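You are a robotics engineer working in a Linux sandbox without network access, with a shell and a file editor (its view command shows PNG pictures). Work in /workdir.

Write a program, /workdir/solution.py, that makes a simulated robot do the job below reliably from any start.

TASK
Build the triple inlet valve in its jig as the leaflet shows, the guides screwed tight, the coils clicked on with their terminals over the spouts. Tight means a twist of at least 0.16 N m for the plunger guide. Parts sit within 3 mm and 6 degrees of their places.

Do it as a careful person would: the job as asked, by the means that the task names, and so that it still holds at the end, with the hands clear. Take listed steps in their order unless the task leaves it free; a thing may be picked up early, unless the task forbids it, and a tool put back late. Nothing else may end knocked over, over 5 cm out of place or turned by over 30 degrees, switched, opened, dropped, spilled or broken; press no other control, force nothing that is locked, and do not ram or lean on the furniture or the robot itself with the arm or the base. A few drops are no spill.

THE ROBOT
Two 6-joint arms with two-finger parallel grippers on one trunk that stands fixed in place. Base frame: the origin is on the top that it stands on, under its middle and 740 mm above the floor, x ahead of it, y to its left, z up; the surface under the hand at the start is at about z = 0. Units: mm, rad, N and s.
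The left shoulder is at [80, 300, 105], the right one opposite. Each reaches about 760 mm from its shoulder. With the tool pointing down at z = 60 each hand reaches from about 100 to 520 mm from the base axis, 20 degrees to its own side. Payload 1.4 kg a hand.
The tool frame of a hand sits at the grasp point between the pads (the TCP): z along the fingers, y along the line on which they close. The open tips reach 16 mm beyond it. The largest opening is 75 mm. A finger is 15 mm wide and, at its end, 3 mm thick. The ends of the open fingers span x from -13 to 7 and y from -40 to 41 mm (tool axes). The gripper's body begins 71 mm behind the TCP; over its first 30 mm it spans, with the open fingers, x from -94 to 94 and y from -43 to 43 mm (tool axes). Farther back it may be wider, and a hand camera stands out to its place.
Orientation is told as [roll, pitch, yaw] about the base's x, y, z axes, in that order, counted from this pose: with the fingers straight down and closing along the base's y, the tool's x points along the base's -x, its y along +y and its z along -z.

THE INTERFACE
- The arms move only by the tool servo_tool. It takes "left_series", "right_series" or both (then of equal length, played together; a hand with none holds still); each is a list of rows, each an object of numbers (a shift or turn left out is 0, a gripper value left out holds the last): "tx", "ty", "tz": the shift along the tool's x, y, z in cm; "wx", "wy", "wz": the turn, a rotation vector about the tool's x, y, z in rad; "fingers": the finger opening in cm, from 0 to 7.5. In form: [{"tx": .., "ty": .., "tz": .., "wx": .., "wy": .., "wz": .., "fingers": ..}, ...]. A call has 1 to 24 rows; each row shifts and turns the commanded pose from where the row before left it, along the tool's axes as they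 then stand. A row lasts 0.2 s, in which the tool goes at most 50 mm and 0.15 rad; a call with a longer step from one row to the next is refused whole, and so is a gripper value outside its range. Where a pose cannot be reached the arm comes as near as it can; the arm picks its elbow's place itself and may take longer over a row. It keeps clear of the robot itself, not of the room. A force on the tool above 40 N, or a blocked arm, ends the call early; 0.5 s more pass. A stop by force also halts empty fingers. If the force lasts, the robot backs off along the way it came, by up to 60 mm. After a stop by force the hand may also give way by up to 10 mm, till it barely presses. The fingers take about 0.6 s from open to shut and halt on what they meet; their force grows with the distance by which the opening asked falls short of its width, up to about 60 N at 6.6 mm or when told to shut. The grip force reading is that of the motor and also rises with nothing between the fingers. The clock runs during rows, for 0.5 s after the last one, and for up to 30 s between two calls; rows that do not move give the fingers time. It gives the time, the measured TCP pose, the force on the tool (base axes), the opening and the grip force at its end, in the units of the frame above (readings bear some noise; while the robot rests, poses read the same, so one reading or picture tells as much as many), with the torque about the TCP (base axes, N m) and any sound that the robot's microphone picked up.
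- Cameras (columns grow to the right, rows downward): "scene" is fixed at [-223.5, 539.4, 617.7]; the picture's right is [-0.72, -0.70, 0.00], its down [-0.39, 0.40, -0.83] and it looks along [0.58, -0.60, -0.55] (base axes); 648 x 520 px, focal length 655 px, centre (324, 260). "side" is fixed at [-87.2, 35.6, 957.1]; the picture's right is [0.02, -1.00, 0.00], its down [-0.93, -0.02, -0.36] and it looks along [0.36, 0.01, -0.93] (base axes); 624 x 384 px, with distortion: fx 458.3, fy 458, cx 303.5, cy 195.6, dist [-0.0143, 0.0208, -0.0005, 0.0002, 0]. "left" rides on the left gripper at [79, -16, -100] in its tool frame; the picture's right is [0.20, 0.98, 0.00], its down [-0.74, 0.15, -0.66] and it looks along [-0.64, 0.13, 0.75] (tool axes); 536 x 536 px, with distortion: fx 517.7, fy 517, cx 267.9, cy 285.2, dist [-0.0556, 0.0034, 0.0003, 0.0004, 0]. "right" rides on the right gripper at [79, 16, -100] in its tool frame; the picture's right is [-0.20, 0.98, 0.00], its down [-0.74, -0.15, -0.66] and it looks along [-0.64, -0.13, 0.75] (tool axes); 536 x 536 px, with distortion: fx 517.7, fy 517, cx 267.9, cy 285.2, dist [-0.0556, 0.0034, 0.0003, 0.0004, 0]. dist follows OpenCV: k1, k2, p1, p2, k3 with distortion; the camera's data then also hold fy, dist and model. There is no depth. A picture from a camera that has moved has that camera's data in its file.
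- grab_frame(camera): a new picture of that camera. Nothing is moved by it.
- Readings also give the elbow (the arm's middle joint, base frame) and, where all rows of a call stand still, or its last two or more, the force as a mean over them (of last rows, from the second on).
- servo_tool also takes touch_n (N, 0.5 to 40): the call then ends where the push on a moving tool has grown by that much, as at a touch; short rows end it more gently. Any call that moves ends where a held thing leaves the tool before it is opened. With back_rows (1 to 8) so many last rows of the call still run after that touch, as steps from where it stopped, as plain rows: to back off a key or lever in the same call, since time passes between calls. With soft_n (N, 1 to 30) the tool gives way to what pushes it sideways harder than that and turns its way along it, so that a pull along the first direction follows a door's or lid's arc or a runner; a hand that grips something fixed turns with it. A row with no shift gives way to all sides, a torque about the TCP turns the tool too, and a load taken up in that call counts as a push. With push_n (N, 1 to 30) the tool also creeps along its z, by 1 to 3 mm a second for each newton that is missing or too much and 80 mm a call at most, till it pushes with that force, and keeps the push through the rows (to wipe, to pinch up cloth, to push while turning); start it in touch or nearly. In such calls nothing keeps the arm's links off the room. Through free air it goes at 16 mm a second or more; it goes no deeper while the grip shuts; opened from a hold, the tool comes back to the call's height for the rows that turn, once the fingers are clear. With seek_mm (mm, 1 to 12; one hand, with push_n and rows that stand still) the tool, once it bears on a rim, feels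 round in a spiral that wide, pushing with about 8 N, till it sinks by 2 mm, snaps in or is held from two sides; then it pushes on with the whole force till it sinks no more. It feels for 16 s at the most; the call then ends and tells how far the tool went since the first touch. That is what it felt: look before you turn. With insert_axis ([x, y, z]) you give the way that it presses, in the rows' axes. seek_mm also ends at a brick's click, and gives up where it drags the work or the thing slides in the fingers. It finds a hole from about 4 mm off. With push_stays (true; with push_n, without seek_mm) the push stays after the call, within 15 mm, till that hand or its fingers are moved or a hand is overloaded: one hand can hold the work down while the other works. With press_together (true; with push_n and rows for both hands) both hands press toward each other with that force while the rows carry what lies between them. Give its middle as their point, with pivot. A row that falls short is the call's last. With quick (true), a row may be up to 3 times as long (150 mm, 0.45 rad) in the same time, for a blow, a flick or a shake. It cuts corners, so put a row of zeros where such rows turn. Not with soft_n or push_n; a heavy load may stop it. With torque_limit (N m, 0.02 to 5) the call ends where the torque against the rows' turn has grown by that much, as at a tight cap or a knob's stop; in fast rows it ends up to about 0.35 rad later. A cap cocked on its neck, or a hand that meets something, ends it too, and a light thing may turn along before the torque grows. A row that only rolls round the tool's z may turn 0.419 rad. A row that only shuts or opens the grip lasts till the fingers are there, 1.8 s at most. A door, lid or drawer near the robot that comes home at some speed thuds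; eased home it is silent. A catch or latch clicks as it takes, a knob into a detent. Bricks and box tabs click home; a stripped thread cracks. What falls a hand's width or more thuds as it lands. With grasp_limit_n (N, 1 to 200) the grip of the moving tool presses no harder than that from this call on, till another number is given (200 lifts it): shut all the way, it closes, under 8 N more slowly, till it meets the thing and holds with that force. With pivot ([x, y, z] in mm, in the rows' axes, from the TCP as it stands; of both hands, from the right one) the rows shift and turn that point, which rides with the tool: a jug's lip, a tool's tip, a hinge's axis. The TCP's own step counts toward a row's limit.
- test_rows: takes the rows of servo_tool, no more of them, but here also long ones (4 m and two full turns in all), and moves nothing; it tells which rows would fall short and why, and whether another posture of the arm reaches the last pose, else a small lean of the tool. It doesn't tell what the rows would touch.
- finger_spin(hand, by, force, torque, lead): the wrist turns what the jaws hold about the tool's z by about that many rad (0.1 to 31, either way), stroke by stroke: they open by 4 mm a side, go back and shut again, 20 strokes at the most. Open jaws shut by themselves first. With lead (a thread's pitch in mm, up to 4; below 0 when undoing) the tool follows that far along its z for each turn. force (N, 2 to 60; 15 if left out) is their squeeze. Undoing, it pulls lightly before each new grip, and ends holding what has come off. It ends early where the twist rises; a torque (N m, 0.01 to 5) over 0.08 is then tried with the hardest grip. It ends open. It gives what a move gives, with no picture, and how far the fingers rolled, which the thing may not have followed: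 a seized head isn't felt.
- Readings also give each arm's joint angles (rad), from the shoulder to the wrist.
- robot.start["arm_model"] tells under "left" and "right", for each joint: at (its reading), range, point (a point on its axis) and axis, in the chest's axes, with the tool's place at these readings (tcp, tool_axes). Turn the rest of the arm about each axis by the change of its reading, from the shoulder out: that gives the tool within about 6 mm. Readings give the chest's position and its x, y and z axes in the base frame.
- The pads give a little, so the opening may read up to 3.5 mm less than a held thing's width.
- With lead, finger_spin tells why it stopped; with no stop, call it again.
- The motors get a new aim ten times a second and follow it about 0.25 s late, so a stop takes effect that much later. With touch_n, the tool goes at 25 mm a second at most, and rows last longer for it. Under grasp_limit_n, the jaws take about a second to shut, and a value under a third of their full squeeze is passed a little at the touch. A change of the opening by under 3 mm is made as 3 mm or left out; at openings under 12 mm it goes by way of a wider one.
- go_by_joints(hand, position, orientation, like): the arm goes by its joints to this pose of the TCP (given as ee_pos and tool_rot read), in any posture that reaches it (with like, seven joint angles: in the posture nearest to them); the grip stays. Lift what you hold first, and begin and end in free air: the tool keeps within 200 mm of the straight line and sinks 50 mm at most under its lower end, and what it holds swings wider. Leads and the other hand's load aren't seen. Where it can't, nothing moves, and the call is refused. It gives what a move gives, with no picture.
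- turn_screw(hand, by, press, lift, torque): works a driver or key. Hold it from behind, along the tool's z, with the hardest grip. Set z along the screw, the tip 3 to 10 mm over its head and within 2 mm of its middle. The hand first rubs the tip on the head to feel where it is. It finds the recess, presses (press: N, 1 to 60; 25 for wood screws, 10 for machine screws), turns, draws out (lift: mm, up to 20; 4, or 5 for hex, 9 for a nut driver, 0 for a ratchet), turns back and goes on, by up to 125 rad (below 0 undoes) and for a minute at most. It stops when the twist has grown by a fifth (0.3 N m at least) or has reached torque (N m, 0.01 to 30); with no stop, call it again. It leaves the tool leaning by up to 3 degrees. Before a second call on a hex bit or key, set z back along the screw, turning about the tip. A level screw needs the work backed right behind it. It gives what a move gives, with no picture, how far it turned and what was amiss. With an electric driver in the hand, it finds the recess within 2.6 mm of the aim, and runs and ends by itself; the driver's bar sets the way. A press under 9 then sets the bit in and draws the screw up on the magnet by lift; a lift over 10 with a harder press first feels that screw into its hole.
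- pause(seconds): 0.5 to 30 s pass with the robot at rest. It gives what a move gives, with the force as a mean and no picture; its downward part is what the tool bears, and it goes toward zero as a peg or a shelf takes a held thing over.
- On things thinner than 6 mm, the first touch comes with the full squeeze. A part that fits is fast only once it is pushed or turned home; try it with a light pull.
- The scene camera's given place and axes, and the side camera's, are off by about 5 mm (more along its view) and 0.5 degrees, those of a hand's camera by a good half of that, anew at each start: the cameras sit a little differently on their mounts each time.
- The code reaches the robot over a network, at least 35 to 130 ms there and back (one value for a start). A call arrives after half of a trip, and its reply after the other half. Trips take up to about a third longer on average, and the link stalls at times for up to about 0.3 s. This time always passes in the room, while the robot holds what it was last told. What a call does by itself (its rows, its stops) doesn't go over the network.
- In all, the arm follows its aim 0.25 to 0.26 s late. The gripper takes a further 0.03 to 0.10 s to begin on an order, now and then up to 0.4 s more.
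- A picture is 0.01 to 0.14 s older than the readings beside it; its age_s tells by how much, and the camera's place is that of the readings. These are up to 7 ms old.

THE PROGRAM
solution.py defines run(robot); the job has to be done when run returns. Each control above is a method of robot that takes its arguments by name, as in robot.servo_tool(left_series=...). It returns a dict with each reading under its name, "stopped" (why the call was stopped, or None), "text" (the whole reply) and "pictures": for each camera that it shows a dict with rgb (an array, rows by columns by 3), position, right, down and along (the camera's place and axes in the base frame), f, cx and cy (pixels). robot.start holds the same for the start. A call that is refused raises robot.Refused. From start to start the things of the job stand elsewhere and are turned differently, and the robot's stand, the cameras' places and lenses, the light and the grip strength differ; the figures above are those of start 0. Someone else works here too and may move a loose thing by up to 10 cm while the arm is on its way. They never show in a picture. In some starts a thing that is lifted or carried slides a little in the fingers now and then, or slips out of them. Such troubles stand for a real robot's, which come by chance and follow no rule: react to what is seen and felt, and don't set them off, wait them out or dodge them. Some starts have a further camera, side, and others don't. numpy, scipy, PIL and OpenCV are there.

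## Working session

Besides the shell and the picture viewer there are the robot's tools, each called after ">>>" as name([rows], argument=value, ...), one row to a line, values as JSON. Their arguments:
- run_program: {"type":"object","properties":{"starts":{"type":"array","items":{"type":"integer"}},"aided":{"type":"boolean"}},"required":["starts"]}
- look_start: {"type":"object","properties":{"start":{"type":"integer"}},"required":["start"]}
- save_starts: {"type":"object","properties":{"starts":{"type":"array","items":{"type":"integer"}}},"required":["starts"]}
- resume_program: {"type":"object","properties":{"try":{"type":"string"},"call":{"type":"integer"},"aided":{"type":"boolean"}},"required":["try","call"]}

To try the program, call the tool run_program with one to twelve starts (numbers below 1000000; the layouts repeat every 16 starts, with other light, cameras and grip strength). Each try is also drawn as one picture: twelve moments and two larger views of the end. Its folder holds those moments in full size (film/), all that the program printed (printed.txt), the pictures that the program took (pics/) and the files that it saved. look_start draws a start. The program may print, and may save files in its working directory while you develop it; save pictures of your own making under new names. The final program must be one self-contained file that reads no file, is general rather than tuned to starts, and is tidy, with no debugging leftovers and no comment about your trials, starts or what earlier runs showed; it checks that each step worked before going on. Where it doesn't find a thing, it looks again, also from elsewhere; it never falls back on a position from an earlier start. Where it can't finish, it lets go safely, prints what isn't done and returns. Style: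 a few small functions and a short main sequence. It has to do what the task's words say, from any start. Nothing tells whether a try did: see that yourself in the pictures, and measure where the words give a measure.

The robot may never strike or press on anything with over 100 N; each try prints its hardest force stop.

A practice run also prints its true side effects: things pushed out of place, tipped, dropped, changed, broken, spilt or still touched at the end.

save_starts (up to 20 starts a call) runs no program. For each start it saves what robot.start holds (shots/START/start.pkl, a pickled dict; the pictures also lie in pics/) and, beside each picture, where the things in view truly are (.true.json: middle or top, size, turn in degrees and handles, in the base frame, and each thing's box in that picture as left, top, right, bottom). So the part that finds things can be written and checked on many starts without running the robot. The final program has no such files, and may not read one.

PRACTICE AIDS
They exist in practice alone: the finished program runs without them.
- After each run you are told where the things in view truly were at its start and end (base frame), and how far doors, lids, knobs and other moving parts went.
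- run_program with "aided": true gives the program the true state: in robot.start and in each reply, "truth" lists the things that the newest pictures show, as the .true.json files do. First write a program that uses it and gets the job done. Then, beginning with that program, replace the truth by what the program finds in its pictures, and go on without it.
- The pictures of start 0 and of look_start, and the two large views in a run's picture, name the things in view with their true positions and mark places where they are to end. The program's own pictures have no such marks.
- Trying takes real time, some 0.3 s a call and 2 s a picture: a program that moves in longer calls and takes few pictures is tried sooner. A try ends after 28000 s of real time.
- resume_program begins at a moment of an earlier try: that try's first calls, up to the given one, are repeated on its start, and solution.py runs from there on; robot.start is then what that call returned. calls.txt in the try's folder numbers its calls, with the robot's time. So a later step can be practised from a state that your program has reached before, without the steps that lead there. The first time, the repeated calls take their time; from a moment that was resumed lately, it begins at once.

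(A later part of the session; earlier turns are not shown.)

```bash
cd /workdir; cat src/f_arm.py src/g_room.py
```

```text
# ---------------------------------------------------------------- what is known, and how well

class Belief:
    """One Kalman filter over the errors of the arms' models and of the things' poses."""

    def __init__(self):
        self.cov, self.owners = np.zeros((0, 0)), []

    def add(self, owner, cov):
        owner.slot = np.arange(len(cov)) + len(self.cov)
        self.cov = block_diag(self.cov, cov)
        self.owners.append(owner)

    def fade(self, slot, kept, cov):
        """Keeps only a share of what was learnt of some errors; they tend to the covariance `cov`."""
        kept = np.broadcast_to(kept, len(slot))
        self.cov[slot] *= kept[:, None]
        self.cov[:, slot] *= kept
        self.cov[np.ix_(slot, slot)] += cov * (1 - np.outer(kept, kept))

    def learn(self, H, before, after, change):
        """A pose that depends on the errors by H, of covariance `before`, was measured."""
        gain = self.cov @ H.T @ np.linalg.inv(before)
        self.cov -= gain @ (before - after) @ gain.T
        self.cov = (self.cov + self.cov.T) / 2
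        for owner in self.owners:
            owner.correct(gain[owner.slot] @ change)

    def pin(self, owner):
        """Takes a pose as exact from now on, so that all else is known relative to it."""
        H = np.eye(len(self.cov))[owner.slot]
        self.learn(H, H @ self.cov @ H.T, 1e-10 * np.eye(6), np.zeros(6))


# ---------------------------------------------------------------- the arms

BAND = np.array([4.5, 14, 13, 8, 8, 8]) / 1000
PLAY = np.radians([0.15, 0, 0, 0, 0.12, 0.08])
SCATTER = np.array([1.8, 2.6, 2.6, 2.0, 2.0, 2.2]) / 1000
SUBSETS = np.array(list(itertools.product((0, 1), repeat=6))[1:])
DRIFT = np.diag(np.radians([0.1, 0.07, 0.07, 0.12, 0.12, 0.15]) ** 2)


def row_of(move):
    return dict(zip(("tx", "ty", "tz", "wx", "wy", "wz"), np.r_[move[:3] / 10, move[3:]].tolist()))


def rows_between(a, b):
    move = as_step(inv(a) @ b)
    n = int(max(norm(move[:3]) / 48, norm(move[3:]) / 0.145)) + 1
    return [row_of(np.r_[turn(-move[3:] * i / n)[:3, :3] @ move[:3], move[3:]] / n) for i in range(n)]


class Arm:
    """An arm, with a model of how its true pose differs from its readings."""

    def __init__(self, robot, hand, belief):
        self.robot, self.hand, self.belief, self.chain = robot, hand, belief, Chain(robot.start, hand)
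        self.errors = np.zeros((5, 6))
        self.offset, self.sag, self.drift, self.stand, self.flange = self.errors
        self.sag[3:5] = 0.42 * DEG
        belief.add(self, block_diag(np.eye(6) * (2.2 * DEG) ** 2, np.eye(6) * (0.2 * DEG) ** 2, DRIFT,
                                    spread(5, 5, 5, 1.5, 1.5, 1.5), spread(1.5, 1.5, 1.5, 0.6, 0.6, 0.6)))
        self.play, self.lead = np.zeros(6), np.outer((-0.8, 0.8), BAND)
        self.q = self.load = self.grip = None
        self.read(robot.start)
        self.command, self.snapped, self.is_cramped, self.shunned = self.told, False, False, []
        self.mount = inv(self.told) @ View(robot.start["pictures"][hand]).pose

    def correct(self, change):
        self.errors += change.reshape(5, 6)

    def read(self, reply):
        axes = Rotation.from_euler("xyz", reply[self.hand + "_tool_rot"]).as_matrix()
        self.told = pose(axes, reply[self.hand + "_ee_pos"]) @ DOWN
        self.opening, self.reply = reply[self.hand + "_width"], reply
        self.pass_through(self.chain.solve(self.told))

    def pass_through(self, q):
        moved, self.q = (0 * q if self.q is None else q - self.q), q
        self.play = np.clip(self.play - moved, -PLAY, PLAY)
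        kept = np.exp(-abs(moved) / 0.08 - norm(moved) / 0.5)
        self.drift *= kept
        self.belief.fade(self.slot[12:18], kept, DRIFT)

    def torques(self, q):
        """What the hand's weight puts on the joints (N m)."""
        points, axes = self.chain.joints(q)
        return -0.011 * np.cross(axes, apply(self.chain.frames(q)[-1], (-44, 0, -105)) - points)[:, 2]

    def slack(self, q):
        """True angles less read ones."""
        return self.offset + self.sag * self.torques(q) + self.drift + self.play

    def frames(self, q):
        """The true frames of links and tool at the readings q."""
        found = [step(self.stand) @ T for T in self.chain.frames(q + self.slack(self.q))]
        return found[:-1] + [found[-1] @ step(self.flange)]

    @property
    def tool(self):
        return self.frames(self.q)[-1]

    def solve(self, tools):
        """The readings at which the tool truly has these poses."""
        return self.chain.solve(inv(step(self.stand)) @ tools @ inv(step(self.flange))) - self.slack(self.q)

    def sensitivity(self):
        """The tool's step for a change of each of the errors."""
        J = self.chain.jacobian(self.q + self.slack(self.q))
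        return np.c_[J, J * self.torques(self.q), J, adjoint(inv(self.tool)), np.eye(6)]

    def call(self, rows, **options):
        """Runs some rows; tells whether they ran to their end."""
        self.read(self.robot.servo_tool(**{self.hand + "_series": rows}, **options))
        self.snapped |= "snap" in self.reply["text"]
        stopped, fell_short = self.reply["stopped"], "out of reach" in self.reply["text"]
        if stopped or fell_short:
            self.command = self.told
        if fell_short and not stopped:
            self.hold_still()
        return not (stopped or fell_short)

    def hold_still(self):
        """Commands the pose that the arm has, so that it is known again where the next rows begin."""
        place, axes, angles = (self.reply[self.hand + key] for key in ("_ee_pos", "_tool_rot", "_joint angles"))
        with contextlib.suppress(self.robot.Refused):
            self.read(self.robot.go_by_joints(hand=self.hand, position=place, orientation=axes, like=angles))

    def send(self, postures, then=(), **options):
        """Commands the postures one after the other, and then some plain rows."""
        poses = [self.command, *self.chain.frames(np.array(postures))[-1]]
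        rows, self.command = [row for a, b in zip(poses, poses[1:]) for row in rows_between(a, b)] + [*then], poses[-1]
        return all(self.call(rows[i:i + 24], **options) for i in range(0, len(rows), 24))

    def led(self, ways):
        """What a command has to run ahead of joints that move these ways, for their friction."""
        return np.where(ways > 0, self.lead[1], np.where(ways < 0, self.lead[0], self.lead.mean(0)))

    def meets_itself(self, commands):
        """Asks the robot, where the arm is cramped, whether it would refuse these commands."""
        if not self.is_cramped:
            return False
        some = np.linspace(0, len(commands) - 1, min(len(commands), 24)).round().astype(int)
        poses = [self.command, *self.chain.frames(np.array(commands)[some])[-1]]
        rows = [row_of(as_step(inv(a) @ b)) for a, b in zip(poses, poses[1:])]
        try:
            return "would meet" in self.robot.test_rows(**{self.hand + "_series": rows})["text"]
        except self.robot.Refused:
            return True

    def learn_lead(self, ways):
        lag = (self.chain.solve(self.command) - self.q).clip(-2.5 * BAND, 2.5 * BAND)
        self.lead += 0.3 * (lag - self.lead) * [ways < 0, ways > 0]

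    def follow(self, path, pace=32.0, free=True, **options):
        """Goes through the postures, by at most `pace` mm a row, easing in and out."""
        corners = np.array([self.q, *path])
        fine = np.vstack([np.linspace(a, b, 20, endpoint=False) for a, b in zip(corners, corners[1:])] + [path[-1]])
        places = self.chain.frames(fine)[-1][:, :3, 3]
        way = np.r_[0, np.cumsum(np.maximum(norm(np.diff(places, axis=0)), 290 * norm(np.diff(fine, axis=0))) + 1e-9)]
        n = int(way[-1] / pace) + 3
        marks = np.cumsum(np.minimum(np.arange(1, n + 1), np.arange(n, 0, -1)).clip(max=3))
        postures = np.transpose([np.interp(marks / marks[-1] * way[-1], way, angles) for angles in fine.T])
        moves = np.diff([self.q, *postures], axis=0)
        for least in (0.003, 0.02, np.inf):
            ways = moves * (abs(moves).sum(0) > least)
            commands = postures + self.led(ways)
            if not self.meets_itself(commands):
                break
        for q in postures[:-1] if free else ():
            self.pass_through(q)
        whole = self.send([*commands, commands[-1]], **options)
        if whole and free:
            self.learn_lead(ways[-1])
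        return whole

    def glide(self, goal, pace=12.0, free=True):
        """Moves the tool straight to a pose."""
        start, move = self.tool, as_step(inv(self.tool) @ goal)
        path = self.solve(np.array([start @ step(move * share) for share in np.linspace(0.25, 1, 4)]))
        if self.chain.leeway(path).min() < -0.025 or not self.follow(path, pace, free):
            raise Trouble("the hand could not go where it should")

    def settle(self, goal, across=0.5, along=1.0, point=(0, 0, 16), tries=8):
        """Nudges the fewest joints till a point of the tool is within these distances of its goal."""
        scale = np.array([across, across, along, 1.0 * DEG, 1.0 * DEG, 1.2 * DEG])
        kick = np.full(6, 0.4)
        for _ in range(tries):
            weigh = adjoint(shift(*-apply(self.tool, point)) @ self.tool) / scale[:, None]
            error, J = weigh @ as_step(inv(self.tool) @ goal), weigh @ self.chain.jacobian(self.q)
            if max(norm(error[:2]), *abs(error[2:])) < 1:
                break
            moves = np.linalg.pinv(J * SUBSETS[:, None]) @ error * SUBSETS
            move = moves[np.argmin(norm(moves @ J.T - error) ** 2 + SUBSETS @ (norm(J.T) * SCATTER) ** 2)]
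            ways, before = np.sign(move), self.q
            aim = before + move + ways * (PLAY + ways * self.play) + self.led(ways)
            nudge = [aim + ways * kick * BAND, aim, aim]
            if self.meets_itself(nudge) or not self.send(nudge):
                break
            self.learn_lead(ways)
            stuck = (self.q - before) * ways < np.minimum(abs(move) / 2, 0.002)
            kick = np.where(stuck, kick + 0.5, 0.4)

    def set_fingers(self, opening, squeeze=None):
        """Opens or shuts the fingers, with the joints unloaded so that they do not creep meanwhile."""
        rows = [{"fingers": max(opening, 0) / 10}, {"tx": 0.0}]
        options = {"grasp_limit_n": squeeze} if squeeze else {}
        if not self.send([self.q + self.led(0)] * 2, rows, **options):
            self.call(rows, **options)


# ---------------------------------------------------------------- the work cell and the room in it

def beads(a, b, radius, gap=None):
    """Spheres (x, y, z, radius) along a line."""
    centres = np.linspace(a, b, int(np.ceil(norm(np.subtract(a, b)) / (gap or radius))) + 1)
    return np.c_[centres, np.full(len(centres), radius)]


def moved(T, spheres):
    centres = apply(T, spheres[:, :3])
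    return np.concatenate([centres, np.broadcast_to(spheres[:, 3:], centres.shape[:-1] + (1,))], -1)


def gaps_between(spheres, others):
    """For each row of `spheres` its least distance from `others` (one set, or one for each row)."""
    a, b = spheres[..., :3], others[..., :3]
    squares = (a ** 2).sum(-1)[..., None] + (b ** 2).sum(-1)[..., None, :] - 2 * a @ np.swapaxes(b, -1, -2)
    return (np.sqrt(squares.clip(0)) - spheres[..., 3:] - others[..., None, :, 3]).min((-1, -2))


def hand_spheres(arm, opening):
    camera = arm.mount[:3, 3] + (2, 0, -3)
    found = [beads((-44, 0, -112), (-44, 0, -130), 31), beads((-15, 0, -115), camera, 13), beads(camera, camera, 17)]
    found += [beads((x, -30, -84), (x, 30, -84), 14, 25) for x in (-80, -56, -32, -8)]
    for z, back, radius in ((14.3, -6, 1.7), (8, -11.5, 2.2), (0, -18.5, 3), (-11, -28, 4), (-24, -39, 6.5),
                            (-42, -54, 10), (-66, -94, 10)):
        for y in (radius + opening / 2, -radius - opening / 2):
            found.append(beads((back + radius, y, z), (8 - radius, y, z), radius, 2.4 * radius + 2))
    return np.vstack(found)


LINKS = (beads((0, 0, -70), (15, 0, 0), 52), beads((45, 0, 0), (264, 0, 0), 36, 30),
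         np.vstack([beads((0, 0, 0), (55, 0, 50), 52), beads((100, 0, 45), (252, 0, 0), 38)]),
         beads((10, 0, 30), (74, 0, 42), 38), beads((0, 0, 0), (20, 0, 0), 33))
POLE = np.vstack([beads((0, 0, 15), (0, 0, 40), 62), beads((0, 0, 75), (0, 0, 75), 48),
                  beads((-12, 0, 120), (-190, 0, 560), 30)])


def gaps_to_feet(cell, spheres):
    """Like gaps_between, for the boxes round the arms' feet that the robot's own guard keeps the hands out of."""
    feet = np.array([arm.chain.base * (1, 1, 0) for arm in cell.arms])
    beyond = abs(spheres[..., :3] - feet[:, None, None]) - (36, 100, 53)
    return (norm(beyond.clip(0)) + beyond.max(-1).clip(max=0) - spheres[..., 3] - 5).min((0, 2))


def link_spheres(frames):
    return [moved(T, spheres) for T, spheres in zip(frames, LINKS)]


def folded(arm, swing):
    """A tightly folded posture, swung outward, with the hand above everything on the table."""
    return np.array([swing * np.sign(arm.chain.base[1]), -2.05, 2.0, 1.35, 0, 0])


def parked(arm):
    """The posture in which an arm leaves the most room to the other one."""
    return folded(arm, 50 * DEG) + (0, 0.38, -0.33, 0.1, 0, 0)


class Thing:
    """A thing and its pose: in the room, or in the tool's frame while an arm holds it."""

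    def __init__(self, kind, at, cov, belief):
        self.kind, self.pose, self.source, self.belief = kind, at, at, belief
        self.holder, self.done = None, False
        belief.add(self, cov)

    def correct(self, change):
        self.pose = self.pose @ step(change)

    def put(self, at, cov):
        self.pose = at
        self.belief.fade(self.slot, 0.0, cov)

    @property
    def world(self):
        return self.holder.tool @ self.pose if self.holder else self.pose

    @property
    def squashed(self):
        return self.kind.upright is DIAPHRAGM and self.holder is not None

    @property
    def parts(self):
        """The thing's model; rubber is squashed between the fingers."""
        if not self.squashed:
            return self.kind.parts
        squash, across = np.eye(4), self.pose[1, :3]
        squash[:3, :3] -= np.outer(across, across) * np.clip(1 - (self.holder.opening + 0.4) / 12, 0, 0.6)
        return placed(squash, self.kind.parts)

    @property
    def stirs(self):
        """How the thing may have moved since its last picture: covariances, and how much better each has to fit."""
        if self.holder:
            to_thing, down = adjoint(inv(self.pose) @ shift(z=10)), np.r_[self.world[2, :3], 0, 0, 0]
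            usual, pivoted = (to_thing @ cov @ to_thing.T for cov in
                              (spread(0.15, 0.08, 0.25, 0.15, 0.5, 0.3), spread(1.2, 0.6, 2, 1.2, 10, 2.4)))
            return [(usual, 1), (3 * usual + 25 * np.outer(down, down), 1.15), (pivoted, 1.4)]
        usual = spread(0.4, 0.4, 0.03, 0.05, 0.05, 0.3) * bool(self.kind.grips)
        return [(usual, 1), (64 * usual, 1.15)][:1 + (usual.any() and self.kind is not PLUNGER)]

    @property
    def middle(self):
        return apply(self.world, self.kind.middle)

    def distance(self, points):
        """How far points lie outside the thing, at the least."""
        points = apply(inv(self.world), np.atleast_2d(points))
        gaps = outside(self.kind.planes, points)
        near = gaps < 20
        gaps[near] = np.maximum(gaps[near], np.min([outside(planes, points[near]) for planes in self.kind.pieces], 0))
        return gaps


UNKNOWN_HEIGHT = 35.0  # kept free over the table while parts are unaccounted for
STRAY_HEIGHT = 16.0  # kept free on every journey, as someone may have moved a part


class Cell:
    """The robot and everything that is known around it."""

    def __init__(self, robot):
        self.robot, self.belief, self.things = robot, Belief(), []
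        self.arms = [Arm(robot, hand, self.belief) for hand in ("left", "right")]
        self.lost, self.hints, self.failures = [], [], []
        self.floor, self.margins, self.dice = UNKNOWN_HEIGHT, 1.0, np.random.default_rng(0)

    def add(self, kind, at, cov):
        self.things.append(Thing(kind, at, cov, self.belief))
        return self.things[-1]

    def all(self, *kinds):
        return [thing for thing in self.things if thing.kind in kinds]

    def lose(self, thing):
        """Notes that a thing has to be looked for, near where it was last."""
        self.things.remove(thing)
        self.lost.append((thing.kind.upright, thing.middle * (1, 1, 0)))

    def other(self, arm):
        return self.arms[arm is self.arms[0]]

    def bounds(self):
        """The corners of the space that is taken to be free of walls."""
        places = np.array([(0, -470, 0), (570, 470, 0)] + [t.middle for t in self.things if t.kind.grips])
        return np.r_[places.min(0)[:2] - (400, 135), self.floor], places.max(0) + (120, 135, 1000)


def clearance(cell, arm, q, opening, without=(), floor=0.0):
    """For an array of postures, the distances to what the robot guards, the other arm, the pole and the room."""
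    frames, other = arm.frames(q), cell.other(arm)
    hand = hand_spheres(arm, opening)
    if arm.load and arm.load not in without:
        hand = np.vstack([hand, np.pad(apply(arm.load.pose, arm.load.kind.skin), ((0, 0), (0, 1)))])
    as_read, hand, links = moved(arm.chain.frames(q)[-1], hand), moved(frames[-1], hand), link_spheres(frames)
    spheres = np.concatenate([hand, *links[1:]], 1)
    resting = other.frames(parked(other))
    resting = np.vstack([*link_spheres(resting), moved(resting[-1], hand_spheres(other, 75)[::3] + (0, 0, 0, 10))])
    guarded = np.minimum(gaps_to_feet(cell, as_read), gaps_between(hand, np.concatenate(links[:2], 1)))
    to_robot = guarded, gaps_between(spheres, resting), gaps_between(spheres, POLE)
    low, high = cell.bounds()
    low[2] = max(low[2], floor)
    least = (np.minimum(spheres[..., :3] - low, high - spheres[..., :3]) - spheres[..., 3:]).min((1, 2))
    owner, spheres = np.repeat(np.arange(len(q)), spheres.shape[1]), spheres.reshape(-1, 4)
    for thing in cell.things:
        if not thing.holder and thing not in without:
            near = np.flatnonzero(spheres[:, 2] - spheres[:, 3] < thing.middle[2] + thing.kind.size + 30)
            near = near[norm(spheres[near, :3] - thing.middle) - spheres[near, 3] < thing.kind.size + 30]
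            gaps = thing.distance(spheres[near, :3]) - spheres[near, 3] - 8 * (thing.kind is LEAFLET)
            np.minimum.at(least, owner[near], gaps)
    return np.array([*to_robot, least])


def pose_costs(cell, arm, tools, opening, rise=0.0, without=(), margin=2.5):
    """How awkward each tool pose is, with the way up from it; infinite where it cannot be taken."""
    flat = tools.reshape(-1, 4, 4)
    q = np.array([arm.solve(shift(z=z) @ flat) for z in ((0, rise / 2, rise) if rise else (0,))])
    leeway, room = arm.chain.leeway(q).min(0), np.zeros((len(flat), 4))
    able = np.flatnonzero(leeway > 0.03)
    for some in np.array_split(able, len(able) // 300 + 1) if len(able) else ():
        room[some] = np.min([clearance(cell, arm, row[some], opening, without) for row in q], 0).T
    costs = (((0.22 - leeway).clip(0) / 0.1) ** 2 + norm((np.add(margin, (9, 17, 12, 9)) - room).clip(0) / 3) ** 2
             + 12 * (1 + flat[:, 2, 2]) + 0.15 * q[0, :, 5] ** 2
             + sum(cost * np.exp(-(norm(q - posture).min(0) / near) ** 2) for posture, near, cost in arm.shunned))
    return np.where((room + (5, -8, 0, 0)).min(1) > margin, costs, np.inf).reshape(tools.shape[:-2])


def is_refused(cell, arm, path):
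    """Whether the robot's own guard would stop an arm on this way; notes if the way is cramped."""
    corners = [arm.q, *path]
    q = np.vstack([np.linspace(a, b, 24 // len(path) + 1)[1:] for a, b in zip(corners, corners[1:])])
    arm.is_cramped = clearance(cell, arm, q, arm.opening)[:3].min() < 35
    return arm.meets_itself(q)


def routes(cell, arm, goal):
    """Yields ever longer ways to the goal that are well clear of everything, from lazily checked road maps."""
    ends = np.array([arm.q, goal])
    cramped = clearance(cell, arm, ends, arm.opening, floor=STRAY_HEIGHT)[:, None] - 3

    def roomy(q):
        wanted = np.min(cramped + 55 * norm(q[:, None, :5] - ends[:, :5]), -1).clip(max=8 + 16 * cell.margins)
        in_range = arm.chain.leeway(q) > min(arm.chain.leeway(ends).min() - 0.01, 0.02)
        return in_range & (clearance(cell, arm, q, arm.opening, floor=STRAY_HEIGHT) > wanted).all(0)

    for count, scatter in ((0, 0), (60, 0.15), (150, 0.35), (250, 0.7)):
        nodes = arm.q + cell.dice.uniform(-0.4, 1.4, (count, 1)).clip(0, 1) * (goal - arm.q)
        nodes += scatter * (cell.dice.normal(size=(count, 6)) - (0, 0.6, 0.3, 0, 0, 0))
        nodes = np.vstack([ends, nodes[roomy(nodes)] if count else nodes])
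        lengths, checked = norm(nodes[:, None] - nodes) + 0.3, set()
        for _ in range(250):
            before = dijkstra(lengths, indices=1, return_predecessors=True)[1]
            if before[0] < 0:
                break
            route = [0]
            while route[-1] != 1:
                route.append(before[route[-1]])
            for a, b in zip(route, route[1:]):
                if (a, b) not in checked and not roomy(np.linspace(*nodes[[a, b]], int(lengths[a, b] / 0.04))).all():
                    break
                checked.add((a, b))
            else:
                yield nodes[route[1:]]
                a, b = route[:2] if is_refused(cell, arm, nodes[route[1:2]]) else route[-2:]
            lengths[a, b] = lengths[b, a] = 0


def go_to(cell, arm, goal, sink=0.0):
    """Takes an arm to a posture from which its hand can go straight down by `sink`."""
    bottom = arm.solve(shift(z=-sink) @ arm.frames(goal)[-1])
    onward = [bottom + arm.led(np.trunc((bottom - goal) / 0.02))] if sink else []
    for path in itertools.islice(routes(cell, arm, goal), 12 * (arm.chain.leeway(goal) > -0.02)):
        if not is_refused(cell, arm, [*path, *onward]):
            if not all(arm.follow([q]) for q in path):
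                raise Trouble("the arm was stopped on its way")
            return
    arm.shunned += [(goal, 0.33, 3), (goal, 0.025, 25 * (1 - cell.margins))]
    raise Unreachable("there is no free way for the arm")


def travel(cell, arm, goal, sink=0.0):
    """Like go_to, with the other arm parked first."""
    other = cell.other(arm)
    if norm(other.q - parked(other)) > 0.15:
        go_to(cell, other, parked(other))
    if norm(arm.q - goal) > 0.01:
        go_to(cell, arm, goal, sink)
```

```bash
cd /workdir; cat src/l_task.py src/m_main.py
```

```text
# ---------------------------------------------------------------- the steps of the job

SEATED = spread(0.8, 0.8, 0.15, 0.2, 0.2, 0.5)


def offset_from(thing, seat):
    """How far a thing is beside its seat, and above it."""
    x, y, z = apply(inv(seat), thing.world[:3, 3])
    return np.hypot(x, y), z


def insert(cell, arm, seat, entry, supports, aim=0.4):
    """Lines the held thing up over its seat and lowers it from the height `entry`, where it meets the rim.

    `seat` is a function, for the seat moves with every new picture of its supports."""
    thing = arm.load

    def above(height):
        return shift(z=height) @ seat() @ inv(thing.pose)

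    travel(cell, arm, arm.solve(above(entry + 14)), entry + 14)
    for _ in range(4):
        check_hold(cell, arm, *supports)
        arm.glide(above(entry + 4))
        for _ in range(4):
            check_hold(cell, arm, *supports)
            beside, height = offset_from(thing, seat())
            if beside < 1.25 * aim and abs(height - entry - 2.5) < 1.5:
                break
            arm.settle(above(entry + 2.5), aim, point=thing.pose[:3, 3])
        for height in (*np.arange(entry - 3, 0, -8), 0, -2.5, -5):
            arm.glide(above(height), 4, free=False)
            if not 1 < offset_from(thing, seat())[1] < height + 6.5:
                break
        check_hold(cell, arm, *supports)
        beside, height = offset_from(thing, seat())
        if beside < 3.5 and height < 3:
            return
        arm.glide(shift(z=entry + 8 - height) @ arm.tool, 6)
    raise Trouble("the " + thing.kind.name + " does not go into its place")


def into_rack(cell, arm, hole):
    rack = cell.all(RACK)[0]
    offset = inv(rack.pose) @ hole
    insert(cell, arm, lambda: rack.pose @ offset, 11, [rack], 0.6)
    let_go(arm, rack.pose @ offset, IN_RACK, rise_for(PLUNGER))


def rack_up(cell, plunger):
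    """Takes a lying plunger with a leaning hand and stands it in a free hole of the rack."""
    others = [t for t in cell.all(PLUNGER, LYING_PLUNGER) if t is not plunger]
    free = [hole for hole in rack_holes(cell) if all(t.distance(apply(hole, 14 * Z))[0] > 6 for t in others)]
    if not free:
        raise Trouble("the rack has no free hole")
    holes = around(free, 24)
    places = np.array(holes) @ inv(LYING_PLUNGER.lie)
    arm, place, _ = fetch(cell, plunger, places, seat_costs(cell, plunger, places, 30))
    plunger.kind, plunger.source = PLUNGER, holes[place]
    put_in_hand(plunger, plunger.pose @ LYING_PLUNGER.lie)
    into_rack(cell, arm, holes[place])


def stand_up(cell, thing, there):
    """Takes a lying part with a leaning hand and sets it down so that it drops upright."""
    upright, lie, spots = thing.kind.upright, thing.kind.lie, free_spots(cell, thing, 12)
    onward = (grip_costs(cell, thing, spots, kind=upright).min(-1) + there.min(-1)).min((1, 2)).clip(max=60)
    stands, tilts = around(spots, 8), np.radians([14, 24])
    tipped = [shift(z=1 - apply(T, upright.corners)[:, 2].min()) @ T for T in map(turn, np.outer(tilts, lie[1, :3]))]
    places = [stand @ T @ inv(lie) for stand in stands for T in tipped]
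    extra = np.add.outer(np.repeat(onward, 8), 8 * tilts).reshape(-1, 1, 1, 1)
    arm, place, _ = fetch(cell, thing, places, seat_costs(cell, thing, places, 55) + extra)
    set_down(cell, arm, places[place], upright, stands[place // len(tilts)])


THREAD_START, THREAD_END, THREAD_PITCH = 32.2, 26.0, 2.0
COLLAR = GUIDE.grips[0]
UPRIGHT = COLLAR.holds[0]
TIGHT = 0.4  # N m as read: the 0.16 that is asked for, the wrist's friction and a reserve


def stroke_spins(cell, arm, guide):
    """The longest clockwise run of spins through which the upright hand can turn a guide."""
    tools = guide.pose @ GUIDE.spins @ UPRIGHT
    order = np.argsort(arm.solve(tools)[:, 5])
    able = pose_costs(cell, arm, tools[order], COLLAR.width + 9, without=[guide], margin=1.5) < 9
    runs = [list(run) for ok, run in itertools.groupby(order, dict(zip(order, able)).get) if ok]
    return max(runs, key=len, default=[])


def swing(arm, guide, angles, lead=0.0, **options):
    """Turns the upright hand about a guide's axis; with a lead it follows the thread and bears on it."""
    sink = np.array([shift(z=lead * ((angle - angles[0]) / (2 * np.pi) - 0.6)) for angle in angles])
    return arm.follow(arm.solve(guide.pose @ sink @ turns(Z, angles) @ UPRIGHT), free=not lead, **options)


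def spin_of(arm, guide, angles):
    """The angle by which the hand stands turned about a guide, within a run of angles."""
    middle = np.mean(angles)
    return middle + yaw_of(turn(Z * -middle) @ inv(guide.pose) @ arm.tool @ inv(UPRIGHT))


def tighten(arm, guide, angles):
    """Turns on in small steps with the hardest grip; tells whether the twist was reached."""
    for angle in np.arange(spin_of(arm, guide, angles), angles[-1], -2.5 * DEG)[1:24]:
        swing(arm, guide, np.array([angle]), THREAD_PITCH, grasp_limit_n=200)
        if arm.reply[arm.hand + "_torque"][2] > TIGHT:
            return True
    return False


def screw_on(cell, guide, body):
    """Runs a guide down its thread, stroke by stroke, and tightens it."""
    runs = [stroke_spins(cell, arm, guide) for arm in cell.arms]
    side = int(len(runs[1]) > len(runs[0]))
    arm, spins = cell.arms[side], runs[side]
    costs = grip_costs(cell, guide, [guide.pose])[0, side][:, spins]
    if len(spins) < 4 or np.isinf(costs.min()):
        raise Unreachable("no room to turn the plunger guide")
    hold, start = best(costs + 0.05 * np.arange(len(spins)))
    angles = np.unwrap(np.array(spins) * 15 * DEG)
    reach_for(cell, arm, guide, COLLAR, turn(Z * angles[start]) @ COLLAR.holds[hold])
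    for _ in range(10 + 120 // len(spins)):
        arm.set_fingers(COLLAR.width + 9)
        swing(arm, guide, np.linspace(spin_of(arm, guide, angles), angles[0], 16), pace=42)
        close_on(cell, arm, guide, turn(Z * angles[0]) @ UPRIGHT, 1.1)
        height = offset_from(guide, body.pose)[1]
        near_end = height + THREAD_PITCH * (angles[-1] - angles[0]) / (2 * np.pi) < THREAD_END + 1
        whole = swing(arm, guide, angles, THREAD_PITCH, pace=20 if near_end else 42, torque_limit=0.15)
        sunk = min(THREAD_PITCH * (angles[0] - spin_of(arm, guide, angles)) / (2 * np.pi), height - THREAD_END)
        guide.put(guide.pose @ shift(z=-sunk), spread(0.7, 0.7, 0.4, 0.2, 0.2, 0.5))
        if not whole and height - sunk < THREAD_END + 1.5 and tighten(arm, guide, angles):
            arm.set_fingers(COLLAR.width + 9)
            spun = guide.pose @ turn(Z * spin_of(arm, guide, angles))
            arm.glide(shift(z=rise_for(GUIDE)) @ spun @ COLLAR.holds[hold], 9)
            return arm
    raise Trouble("the plunger guide does not become tight")


STIFFNESS = np.array([80, 80, 80, 20, 10, 10.0])  # N m / rad


def click(arm, coil):
    """Presses the held coil straight down, harder step by step, till it is heard to snap on."""
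    for force in range(4, 37, 4):
        if not arm.snapped:
            points, axes = arm.chain.joints(arm.q)
            torques = np.cross(axes, coil.world[:3, 3] - points) @ Z * -force / 1000
            arm.send([arm.q + arm.led(0) + torques / STIFFNESS] * 3)
    if not arm.snapped:
        raise Trouble("the coil does not click on")


def easiest(cell, kind):
    """The loose part of a kind that is easiest to grip."""
    loose = [thing for thing in cell.things if thing.kind.upright is kind and not thing.done]
    return min(loose, key=lambda t: grip_costs(cell, t, [t.pose]).min() + cell.dice.uniform(0, 2))


def confirm(cell, arm, thing, seat, supports):
    """Checks that a thing that was let go sits in its seat, from elsewhere if need be.

    From straight above, an empty diaphragm looks much like one with its plunger."""
    if thing.kind is PLUNGER and slant(arm.tool @ arm.mount, thing.middle) < 0.3:
        arm = go_and_see(cell, thing.middle, (170, 210), 0.4)
    for tries_left in (2, 1, 0):
        if look(cell, arm, *supports, thing, least=0.43)[-1]:
            twist = 0 if thing.kind.is_round else yaw_of(inv(seat()) @ thing.pose)
            if offset_from(thing, seat())[0] < 2 and abs(twist) < 4 * DEG:
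                thing.done = True
                return
        elif not tries_left:
            cell.lose(thing)
        if tries_left:
            arm = go_and_see(cell, thing.middle, (170, 210), 0.4)
    raise Trouble("the " + thing.kind.name + " does not sit in its place")


def fit(cell, kind, seat, entry, supports):
    """Takes a loose part, puts it into its seat and checks it there."""
    thing = easiest(cell, kind)
    there = seat_costs(cell, thing, [seat()], entry + 14, supports, kind)
    if thing.kind is LYING_PLUNGER:
        rack_up(cell, thing)
    elif thing.kind is not kind:
        stand_up(cell, thing, there)
    arm, _, spin = fetch(cell, thing, [seat()], there)
    arm.snapped = False
    insert(cell, arm, lambda: seat() @ spin, entry, supports)
    if kind is COIL:
        click(arm, thing)
    let_go(arm, seat() @ spin, SEATED, rise_for(kind))
    confirm(cell, arm, thing, seat, supports)


def stack(cell, y):
    """The jig, the body and what has been fitted to the body's cup at y."""
    body = cell.all(BODY)[0]
    return [*cell.all(JIG), body, *(t for t in cell.all(DIAPHRAGM, PLUNGER, GUIDE)
                                    if t.done and offset_from(t, body.pose @ shift(0, y))[0] < 10)]


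def fit_body(cell):
    jig = cell.all(JIG)[0]
    fit(cell, BODY, lambda: jig.pose @ shift(z=8), 12, [jig])


def fit_diaphragm(cell, y):
    below = stack(cell, y)
    fit(cell, DIAPHRAGM, lambda: below[1].pose @ shift(0, y, 26), 8, below)


def fit_plunger(cell, y):
    below = stack(cell, y)
    fit(cell, PLUNGER, lambda: pose(below[1].pose[:3, :3], apply(below[2].pose, 10 * Z)), 9.2, below)


def fit_guide(cell, y):
    below = stack(cell, y)
    fit(cell, GUIDE, lambda: below[1].pose @ shift(0, y, THREAD_START), 35, below)
    for enclosed in below[2:]:
        cell.things.remove(enclosed)


def screw_guide(cell, y):
    jig, body, guide = stack(cell, y)
    arm = screw_on(cell, guide, body)
    guide.put(body.pose @ shift(0, y, THREAD_END) @ turn(Z * yaw_of(inv(body.pose) @ guide.pose)), SEATED)
    confirm(cell, arm, guide, lambda: body.pose @ shift(0, y, THREAD_END), [jig, body])


def fit_coil(cell, y):
    below = stack(cell, y)
    fit(cell, COIL, lambda: pose(below[1].pose[:3, :3], apply(below[2].pose, 24.6 * Z)), 26, below)


CUPS = {"right": -PITCH, "middle": 0.0, "left": PITCH}
STEPS = [("put the valve body in the jig", fit_body, ())] + [
    (words.format(cup), action, (y,))
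    for stage in ([("put in the {} diaphragm", fit_diaphragm)], [("put in the {} plunger", fit_plunger)],
                  [("set on the {} guide", fit_guide), ("screw the {} guide tight", screw_guide)],
                  [("click on the {} coil", fit_coil)])
    for cup, y in CUPS.items() for words, action in stage]


def put_away(cell, arm, go_back):
    """Puts the held thing back where it came from, if it is to, or on a free spot."""
    thing = arm.load
    to_rack = go_back and thing.kind is PLUNGER
    spots = list(thing.source @ thing.kind.spins) if go_back else []
    spots += [] if to_rack else around(free_spots(cell, thing, 8), 12)
    rise(arm, 40)
    costs = pose_costs(cell, arm, spots @ inv(thing.pose), arm.grip.width + 9, 50, [thing], -3)
    spot = spots[np.argmin(costs)]
    if to_rack:
        into_rack(cell, arm, spot)
    else:
        set_down(cell, arm, spot)


def free_hands(cell):
    """Puts down what the hands hold, or notes it as lost, and lifts them clear."""
    for arm in cell.arms:
        for go_back in (True, True, False, False):
            if arm.load and is_gripping(arm):
                with contextlib.suppress(Trouble):
                    put_away(cell, arm, go_back)
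        if arm.load:
            cell.lose(arm.load)
            arm.load = None
        if arm.tool[2, 3] < 115:
            if arm.grip and arm.opening < arm.grip.width + 5:
                release(arm)
            rise(arm, 50)
        if arm.opening < 70 and clearance(cell, arm, arm.q[None], 75).min() > 10:
            arm.set_fingers(75)


def rise(arm, height):
    """Lifts the hand straight up, as far as the arm allows."""
    path = arm.solve(np.array([shift(z=z) @ arm.tool for z in np.arange(5, height + 1, 5)]))
    path = list(itertools.takewhile(lambda q: arm.chain.leeway(q) > 0, path))
    if path:
        arm.follow(path, 8)


def persist(cell, action, arguments):
    """Does a step; after a mishap it frees the hands, finds the parts again and starts the step otherwise."""
    cell.margins, patience = 1.0, 8.0
    for arm in cell.arms:
        arm.shunned = []
    while True:
        try:
            find_parts(cell)
            return action(cell, *arguments)
        except Unreachable as trouble:
            cell.margins, patience, reason = 0.5 * cell.margins, patience - 0.125, trouble
        except Trouble as trouble:
            patience, reason = 0 if isinstance(trouble, Missing) else patience - 1, trouble
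            for arm in cell.arms:
                if norm(arm.q - parked(arm)) > 0.2:
                    arm.shunned.append((arm.q, 0.33, 35))
        free_hands(cell)
        if patience <= 0:
            raise reason


def run(robot):
    cell, steps = Cell(robot), list(STEPS)
    try:
        survey(cell)
        while steps:
            persist(cell, *steps[0][1:])
            steps.pop(0)
    except (Trouble, robot.Refused) as trouble:
        print(f"Stopped, as {trouble}. Not done:", "; ".join(words for words, *_ in steps))
    for arm in cell.arms:
        with contextlib.suppress(Trouble):
            travel(cell, arm, parked(arm))
```

```bash
cd /workdir; ls runs | tail -30; cat dev/l8.sh; cat dev/st.py; cat dev/t36.py; cat dev/sum.sh
```

```text
044_start358
044_start363
044_start364
044_start365
044_start366
044_start367
045_start353
045_start355
045_start361
045_start362
045_start368
045_start369
045_start370
045_start371
045_start372
045_start373
045_start374
045_start375
046_start377
046_start378
046_start379
046_start380
046_start381
046_start382
046_start383
046_start384
046_start385
046_start386
046_start387
046_start440
for s in $2; do echo == $s; awk '/STEP fit_diaphragm \(55/{on=1} /STEP fit_plunger/{on=0} on' runs/$1_start$s/log.txt | sed 's/^\[[^]]*\] *//' | awk '/^pick/{printf "\n%s %s %s:",$2,$4,$5} /^test_rows/{k=$0; sub(/; short.*/,"",k); sub(/test_rows +/,"",k); sub(/: the arm would meet the /,"",k); sub(/robot.s body/,"b",k); sub(/other arm/,"o",k); printf " %s",k} /^see diaph/{printf " SEE"} /^glide/{printf " G"} /out of reach/{printf " OOR"} /^close_on/{printf " CLOSE"} /^insert/{printf " INSERT"} /^set_down/{printf " SETDOWN"}' | cut -c1-${4:-100} | head -${3:-9}; echo; done
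exec(open('/workdir/dev/lib.py').read())
def state(run,n):
    class U(pickle.Unpickler):
        def persistent_load(s,k): return None if k=='robot' else eval(k,globals())
    c=U(open(glob.glob(f'/workdir/runs/{run}*')[0]+f'/state_{n}.pkl','rb')).load()
    c.margins=1.0; return c
exec(open('/workdir/dev/st.py').read())
for run,n in (('046_start440',220),('043_start344',None),('043_start376',None),('043_start392',None),('043_start408',None),('043_start360',None),('043_start424',None)):
    if n is None: n=[int(l[1:5]) for l in open(f'/workdir/runs/{run}/log.txt') if 'STEP fit_diaphragm (55' in l][0]
    c=state(run,n); c.margins=0.1; t=min(c.all(DIAPHRAGM),key=lambda t:norm(t.middle-(5,228,10)))
    C=grip_costs(c,t,[t.pose])[0]; out=[]
    for side in (0,1):
        h,sp=best(C[side]); a=c.arms[side]; T=t.pose@t.kind.spins[sp]@t.kind.holds[h][1]; q=a.solve(T); R=a.chain.frames(q)[-1]
        out.append(f"{a.hand[0]} n={np.isfinite(C[side]).sum():2d} best {C[side].min():5.1f} h{h} sp{sp*15} read-true {(apply(R,16*Z)-apply(T,16*Z)).round()}")
    print(run[-3:],t.middle[:2].round(),*out)
#!/bin/bash
for d in /workdir/runs/$1*; do echo "== $(basename $d) $(grep -c STEP $d/log.txt) steps, $(tail -1 $d/log.txt | cut -c1-14) $(head -c 200 $d/printed.txt)"; awk '/STEP/{s=$0; sub(/.*STEP /,"",s)} /TROUBLE/{m=$0; sub(/.* : /,"",m); if(m!=last||$2!=ln) print substr($0,1,13),s,"::",m; last=m; ln=$2} />>/&&!/torque grew/&&!/heard: snap *$/&&!/None stops so far[^|]*$/{m=$0; sub(/.*>> /,"",m); print substr($0,1,13),s,">>",substr(m,1,170)}' $d/log.txt | head -${2:-14}; grep -A40 Traceback $d/log.txt | tail -5; done
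```

```bash
cd /workdir; ls runs/046_start440; grep -v "look\|^ *fit" runs/046_start440/log.txt | cut -c1-170 | tail -120
```

```text
calls.txt
film
film.png
log.txt
o
pics
printed.txt
solution.py
state_168.pkl
state_192.pkl
state_220.pkl
state_82.pkl
[1048  1273s] free_hands
[1049  1274s]    fingers 75 -> 74.6 0.0 crept [ 0.28 -0.1   0.1 ]
[1049  1274s] find_parts
[1049  1274s] fetch diaphragm@[  4. 231.  10.]
[1049  1275s]  pick left diaphragm@[  4. 231.  10.]
[1049  1275s]   reach_for left diaphragm@[  4. 231.  10.]
[1050  1279s]      fingers 18.000000000001023 -> 16.6 0.1 crept [0.15 0.17 0.2 ]
[1051  1280s]       test_rows  23: the arm would meet the robot's body; short by 6.0 mm and 0.0 rad; no c
[1052  1280s]       test_rows ok
[1053  1282s]       test_rows  23: the arm would meet the robot's body; short by 5.0 mm and 0.0 rad; no c
[1054  1282s]       test_rows ok
[1055  1283s]       test_rows  23: the arm would meet the robot's body; short by 5.0 mm and 0.0 rad; no c
[1056  1283s]       test_rows ok
[1057  1284s]       test_rows  23: the arm would meet the robot's body; short by 4.0 mm and 0.0 rad; no c
[1058  1284s]       test_rows ok
[1059  1285s]       test_rows  23: the arm would meet the robot's body; short by 4.0 mm and 0.0 rad; no c
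[1060  1285s]       test_rows ok
[1061  1285s]       test_rows  23: the arm would meet the robot's body; short by 4.0 mm and 0.0 rad; no c
[1062  1285s]       test_rows ok
[1063  1286s]       test_rows  23: the arm would meet the robot's body; short by 5.0 mm and 0.0 rad; no c
[1064  1286s]       test_rows ok
[1065  1287s]       test_rows  23: the arm would meet the robot's body; short by 4.0 mm and 0.0 rad; no c
[1066  1287s]       test_rows ok
[1067  1288s]       test_rows  23: the arm would meet the robot's body; short by 6.0 mm and 0.0 rad; no c
[1068  1289s]       test_rows  23: the arm would meet the robot's body; short by 6.0 mm and 0.0 rad; no c
[1069  1289s]       test_rows ok
[1070  1289s]       test_rows  23: the arm would meet the robot's body; short by 6.0 mm and 0.0 rad; no c
[1071  1290s]       test_rows ok
[1072  1290s]       test_rows  23: the arm would meet the robot's body; short by 6.0 mm and 0.0 rad; no c
[1072  1290s]    !! TROUBLE in reach_for : there is no free way for the arm
[1072  1290s]   !! TROUBLE in pick : there is no free way for the arm
[1072  1290s]  !! TROUBLE in fetch : there is no free way for the arm
[1072  1290s] free_hands
[1073  1291s]    fingers 75 -> 74.9 0.0 crept [-0.15 -0.17  0.1 ]
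[1073  1291s] find_parts
[1073  1291s] fetch diaphragm@[  4. 231.  10.]
[1073  1292s]  pick left diaphragm@[  4. 231.  10.]
[1073  1292s]   reach_for left diaphragm@[  4. 231.  10.]
[1074  1296s]      fingers 18.00000000000051 -> 18.0 0.1 crept [0.05 0.06 0.1 ]
[1075  1302s]       test_rows  10: the arm would meet the robot's body; short by 31.0 mm and 0.14 rad; an
[1076  1303s]       test_rows  16: the arm would meet the robot's body; short by 3.0 mm and 0.017 rad; an
[1077  1303s]       test_rows  18: the arm would meet the robot's body; short by 3.0 mm and 0.017 rad; an
[1078  1304s]       test_rows ok
[1079  1305s]       test_rows  19: the arm would meet the robot's body; short by 5.0 mm and 0.017 rad; an
[1080  1305s]       test_rows ok
[1081  1306s]       test_rows  17: the arm would meet the robot's body; short by 4.0 mm and 0.017 rad; an
[1082  1308s]       test_rows  19: the arm would meet the robot's body; short by 4.0 mm and 0.017 rad; an
[1083  1308s]       test_rows  19: the arm would meet the robot's body; short by 4.0 mm and 0.017 rad; an
[1084  1309s]       test_rows  17: the arm would meet the robot's body; short by 4.0 mm and 0.017 rad; an
[1085  1309s]       test_rows ok
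[1085  1310s]    !! TROUBLE in reach_for : there is no free way for the arm
[1085  1310s]   !! TROUBLE in pick : there is no free way for the arm
[1085  1310s]  !! TROUBLE in fetch : there is no free way for the arm
[1085  1310s] free_hands
[1086  1311s]    fingers 75 -> 74.9 0.0 crept [0.04 0.04 0.2 ]
[1086  1311s] find_parts
[1086  1311s] fetch diaphragm@[  4. 231.  10.]
[1086  1312s]  pick left diaphragm@[  4. 231.  10.]
[1086  1312s]   reach_for left diaphragm@[  4. 231.  10.]
[1087  1316s]      fingers 18.000000000000256 -> 18.0 0.2 crept [0.05 0.06 0.1 ]
[1088  1320s]       test_rows ok
[1089  1320s]       test_rows ok
[1092  1325s]       test_rows ok
[1094  1328s]      see diaphragm ok s=0.78  (0.0 -0.1 1.4 -0.0 0.0 -0.0)
[1095  1328s]       test_rows  2: the arm would meet the robot's body; short by 4.0 mm and 0.0 rad; no cl
[1096  1328s]       test_rows ok
[1097  1329s]      glide [ -7. 231.  40.] err (-2.6 -1.1 1.2 -0.0 0.5 -0.2) F [0.2, 0.4, 2.1]
[1098  1331s]      see diaphragm ok s=0.74  (-0.2 0.3 0.5 -0.0 0.1 0.0)
[1099  1331s]       test_rows ok
[1101  1332s]       test_rows ok
[1103  1333s]       test_rows ok
[1105  1334s]       test_rows  1: the arm would meet the robot's body; short by 5.0 mm and 0.017 rad; no 
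[1105  1334s]      settle (-2.6 -1.4 1.1 -0.0 0.4 -0.2) -> (-2.1 -1.1 -0.2 0.3 -0.0 0.6) 7
[1106  1334s]       test_rows ok
[1107  1335s]      glide [ -7. 231.  26.] err (-1.2 -1.2 3.6 0.1 -0.5 -0.2) F [-1.4, -1.9, 4.7]
[1107  1335s]   close_on left diaphragm@[  4. 231.  10.]
[1108  1336s]      see diaphragm ok s=0.81  (-0.5 0.8 0.4 -0.0 -0.0 0.0)
[1109  1337s]       test_rows ok
[1111  1338s]       test_rows ok
[1113  1339s]       test_rows ok
[1115  1340s]       test_rows ok
[1117  1341s]       test_rows ok
[1119  1342s]       test_rows ok
[1121  1343s]       test_rows ok
[1123  1344s]       test_rows ok
[1124  1345s]      settle (-0.7 -2.0 3.8 0.2 -0.5 -0.2) -> (-0.4 -0.3 5.2 0.3 -1.1 0.1) 16
[1125  1347s]      fingers 0 -> 0.0 43.1 crept [0.17 0.06 0.91]
[1125  1347s]    !! TROUBLE in close_on : the fingers did not close on the diaphragm
[1125  1347s]   !! TROUBLE in pick : the fingers did not close on the diaphragm
[1125  1347s]  !! TROUBLE in fetch : the fingers did not close on the diaphragm
[1125  1347s] free_hands
[1126  1348s]    fingers 21 -> 21.1 0.0 crept [0.24 0.37 0.77]
[1127  1348s]     test_rows  12: joint 4 at its end (1 is at the shoulder); short by 4.0 mm and 0.0 rad
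[1129  1352s]    test_rows  12: the arm would meet the robot's body; short by 5.0 mm and 0.052 rad; an
[1130  1353s]    test_rows ok
[1131  1356s]    test_rows  9: the arm would meet the robot's body; short by 5.0 mm and 0.052 rad; ano
[1132  1356s]    test_rows ok
[1133  1357s]    test_rows  9: the arm would meet the robot's body; short by 5.0 mm and 0.052 rad; ano
[1134  1357s]    test_rows ok
[1135  1358s]    test_rows  9: the arm would meet the robot's body; short by 5.0 mm and 0.052 rad; ano
[1136  1359s]    test_rows ok
[1137  1360s]    test_rows  9: the arm would meet the robot's body; short by 5.0 mm and 0.052 rad; ano
[1138  1360s]    test_rows ok
[1139  1361s]    test_rows  9: the arm would meet the robot's body; short by 5.0 mm and 0.052 rad; ano
[1140  1361s]    test_rows ok
[1141  1362s]    test_rows  9: the arm would meet the robot's body; short by 5.0 mm and 0.052 rad; ano
[1142  1362s]    test_rows ok
[1143  1364s]    test_rows  9: the arm would meet the robot's body; short by 5.0 mm and 0.052 rad; ano
[1144  1364s]    test_rows ok
[1145  1365s]    test_rows  9: the arm would meet the robot's body; short by 5.0 mm and 0.052 rad; ano
[1146  1365s]    test_rows ok
[1147  1367s]    test_rows  9: the arm would meet the robot's body; short by 5.0 mm and 0.052 rad; ano
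[1148  1367s]    test_rows ok
[1149  1368s]    test_rows  9: the arm would meet the robot's body; short by 5.0 mm and 0.052 rad; ano
[1150  1369s]    test_rows ok
[1151  1370s]    test_rows  9: the arm would meet the robot's body; short by 5.0 mm and 0.052 rad; ano
[1152  1375s]    test_rows ok
[1153  1375s]    test_rows ok
[1155  1378s]    test_rows ok
[1158  1384s] END 244 MB
```

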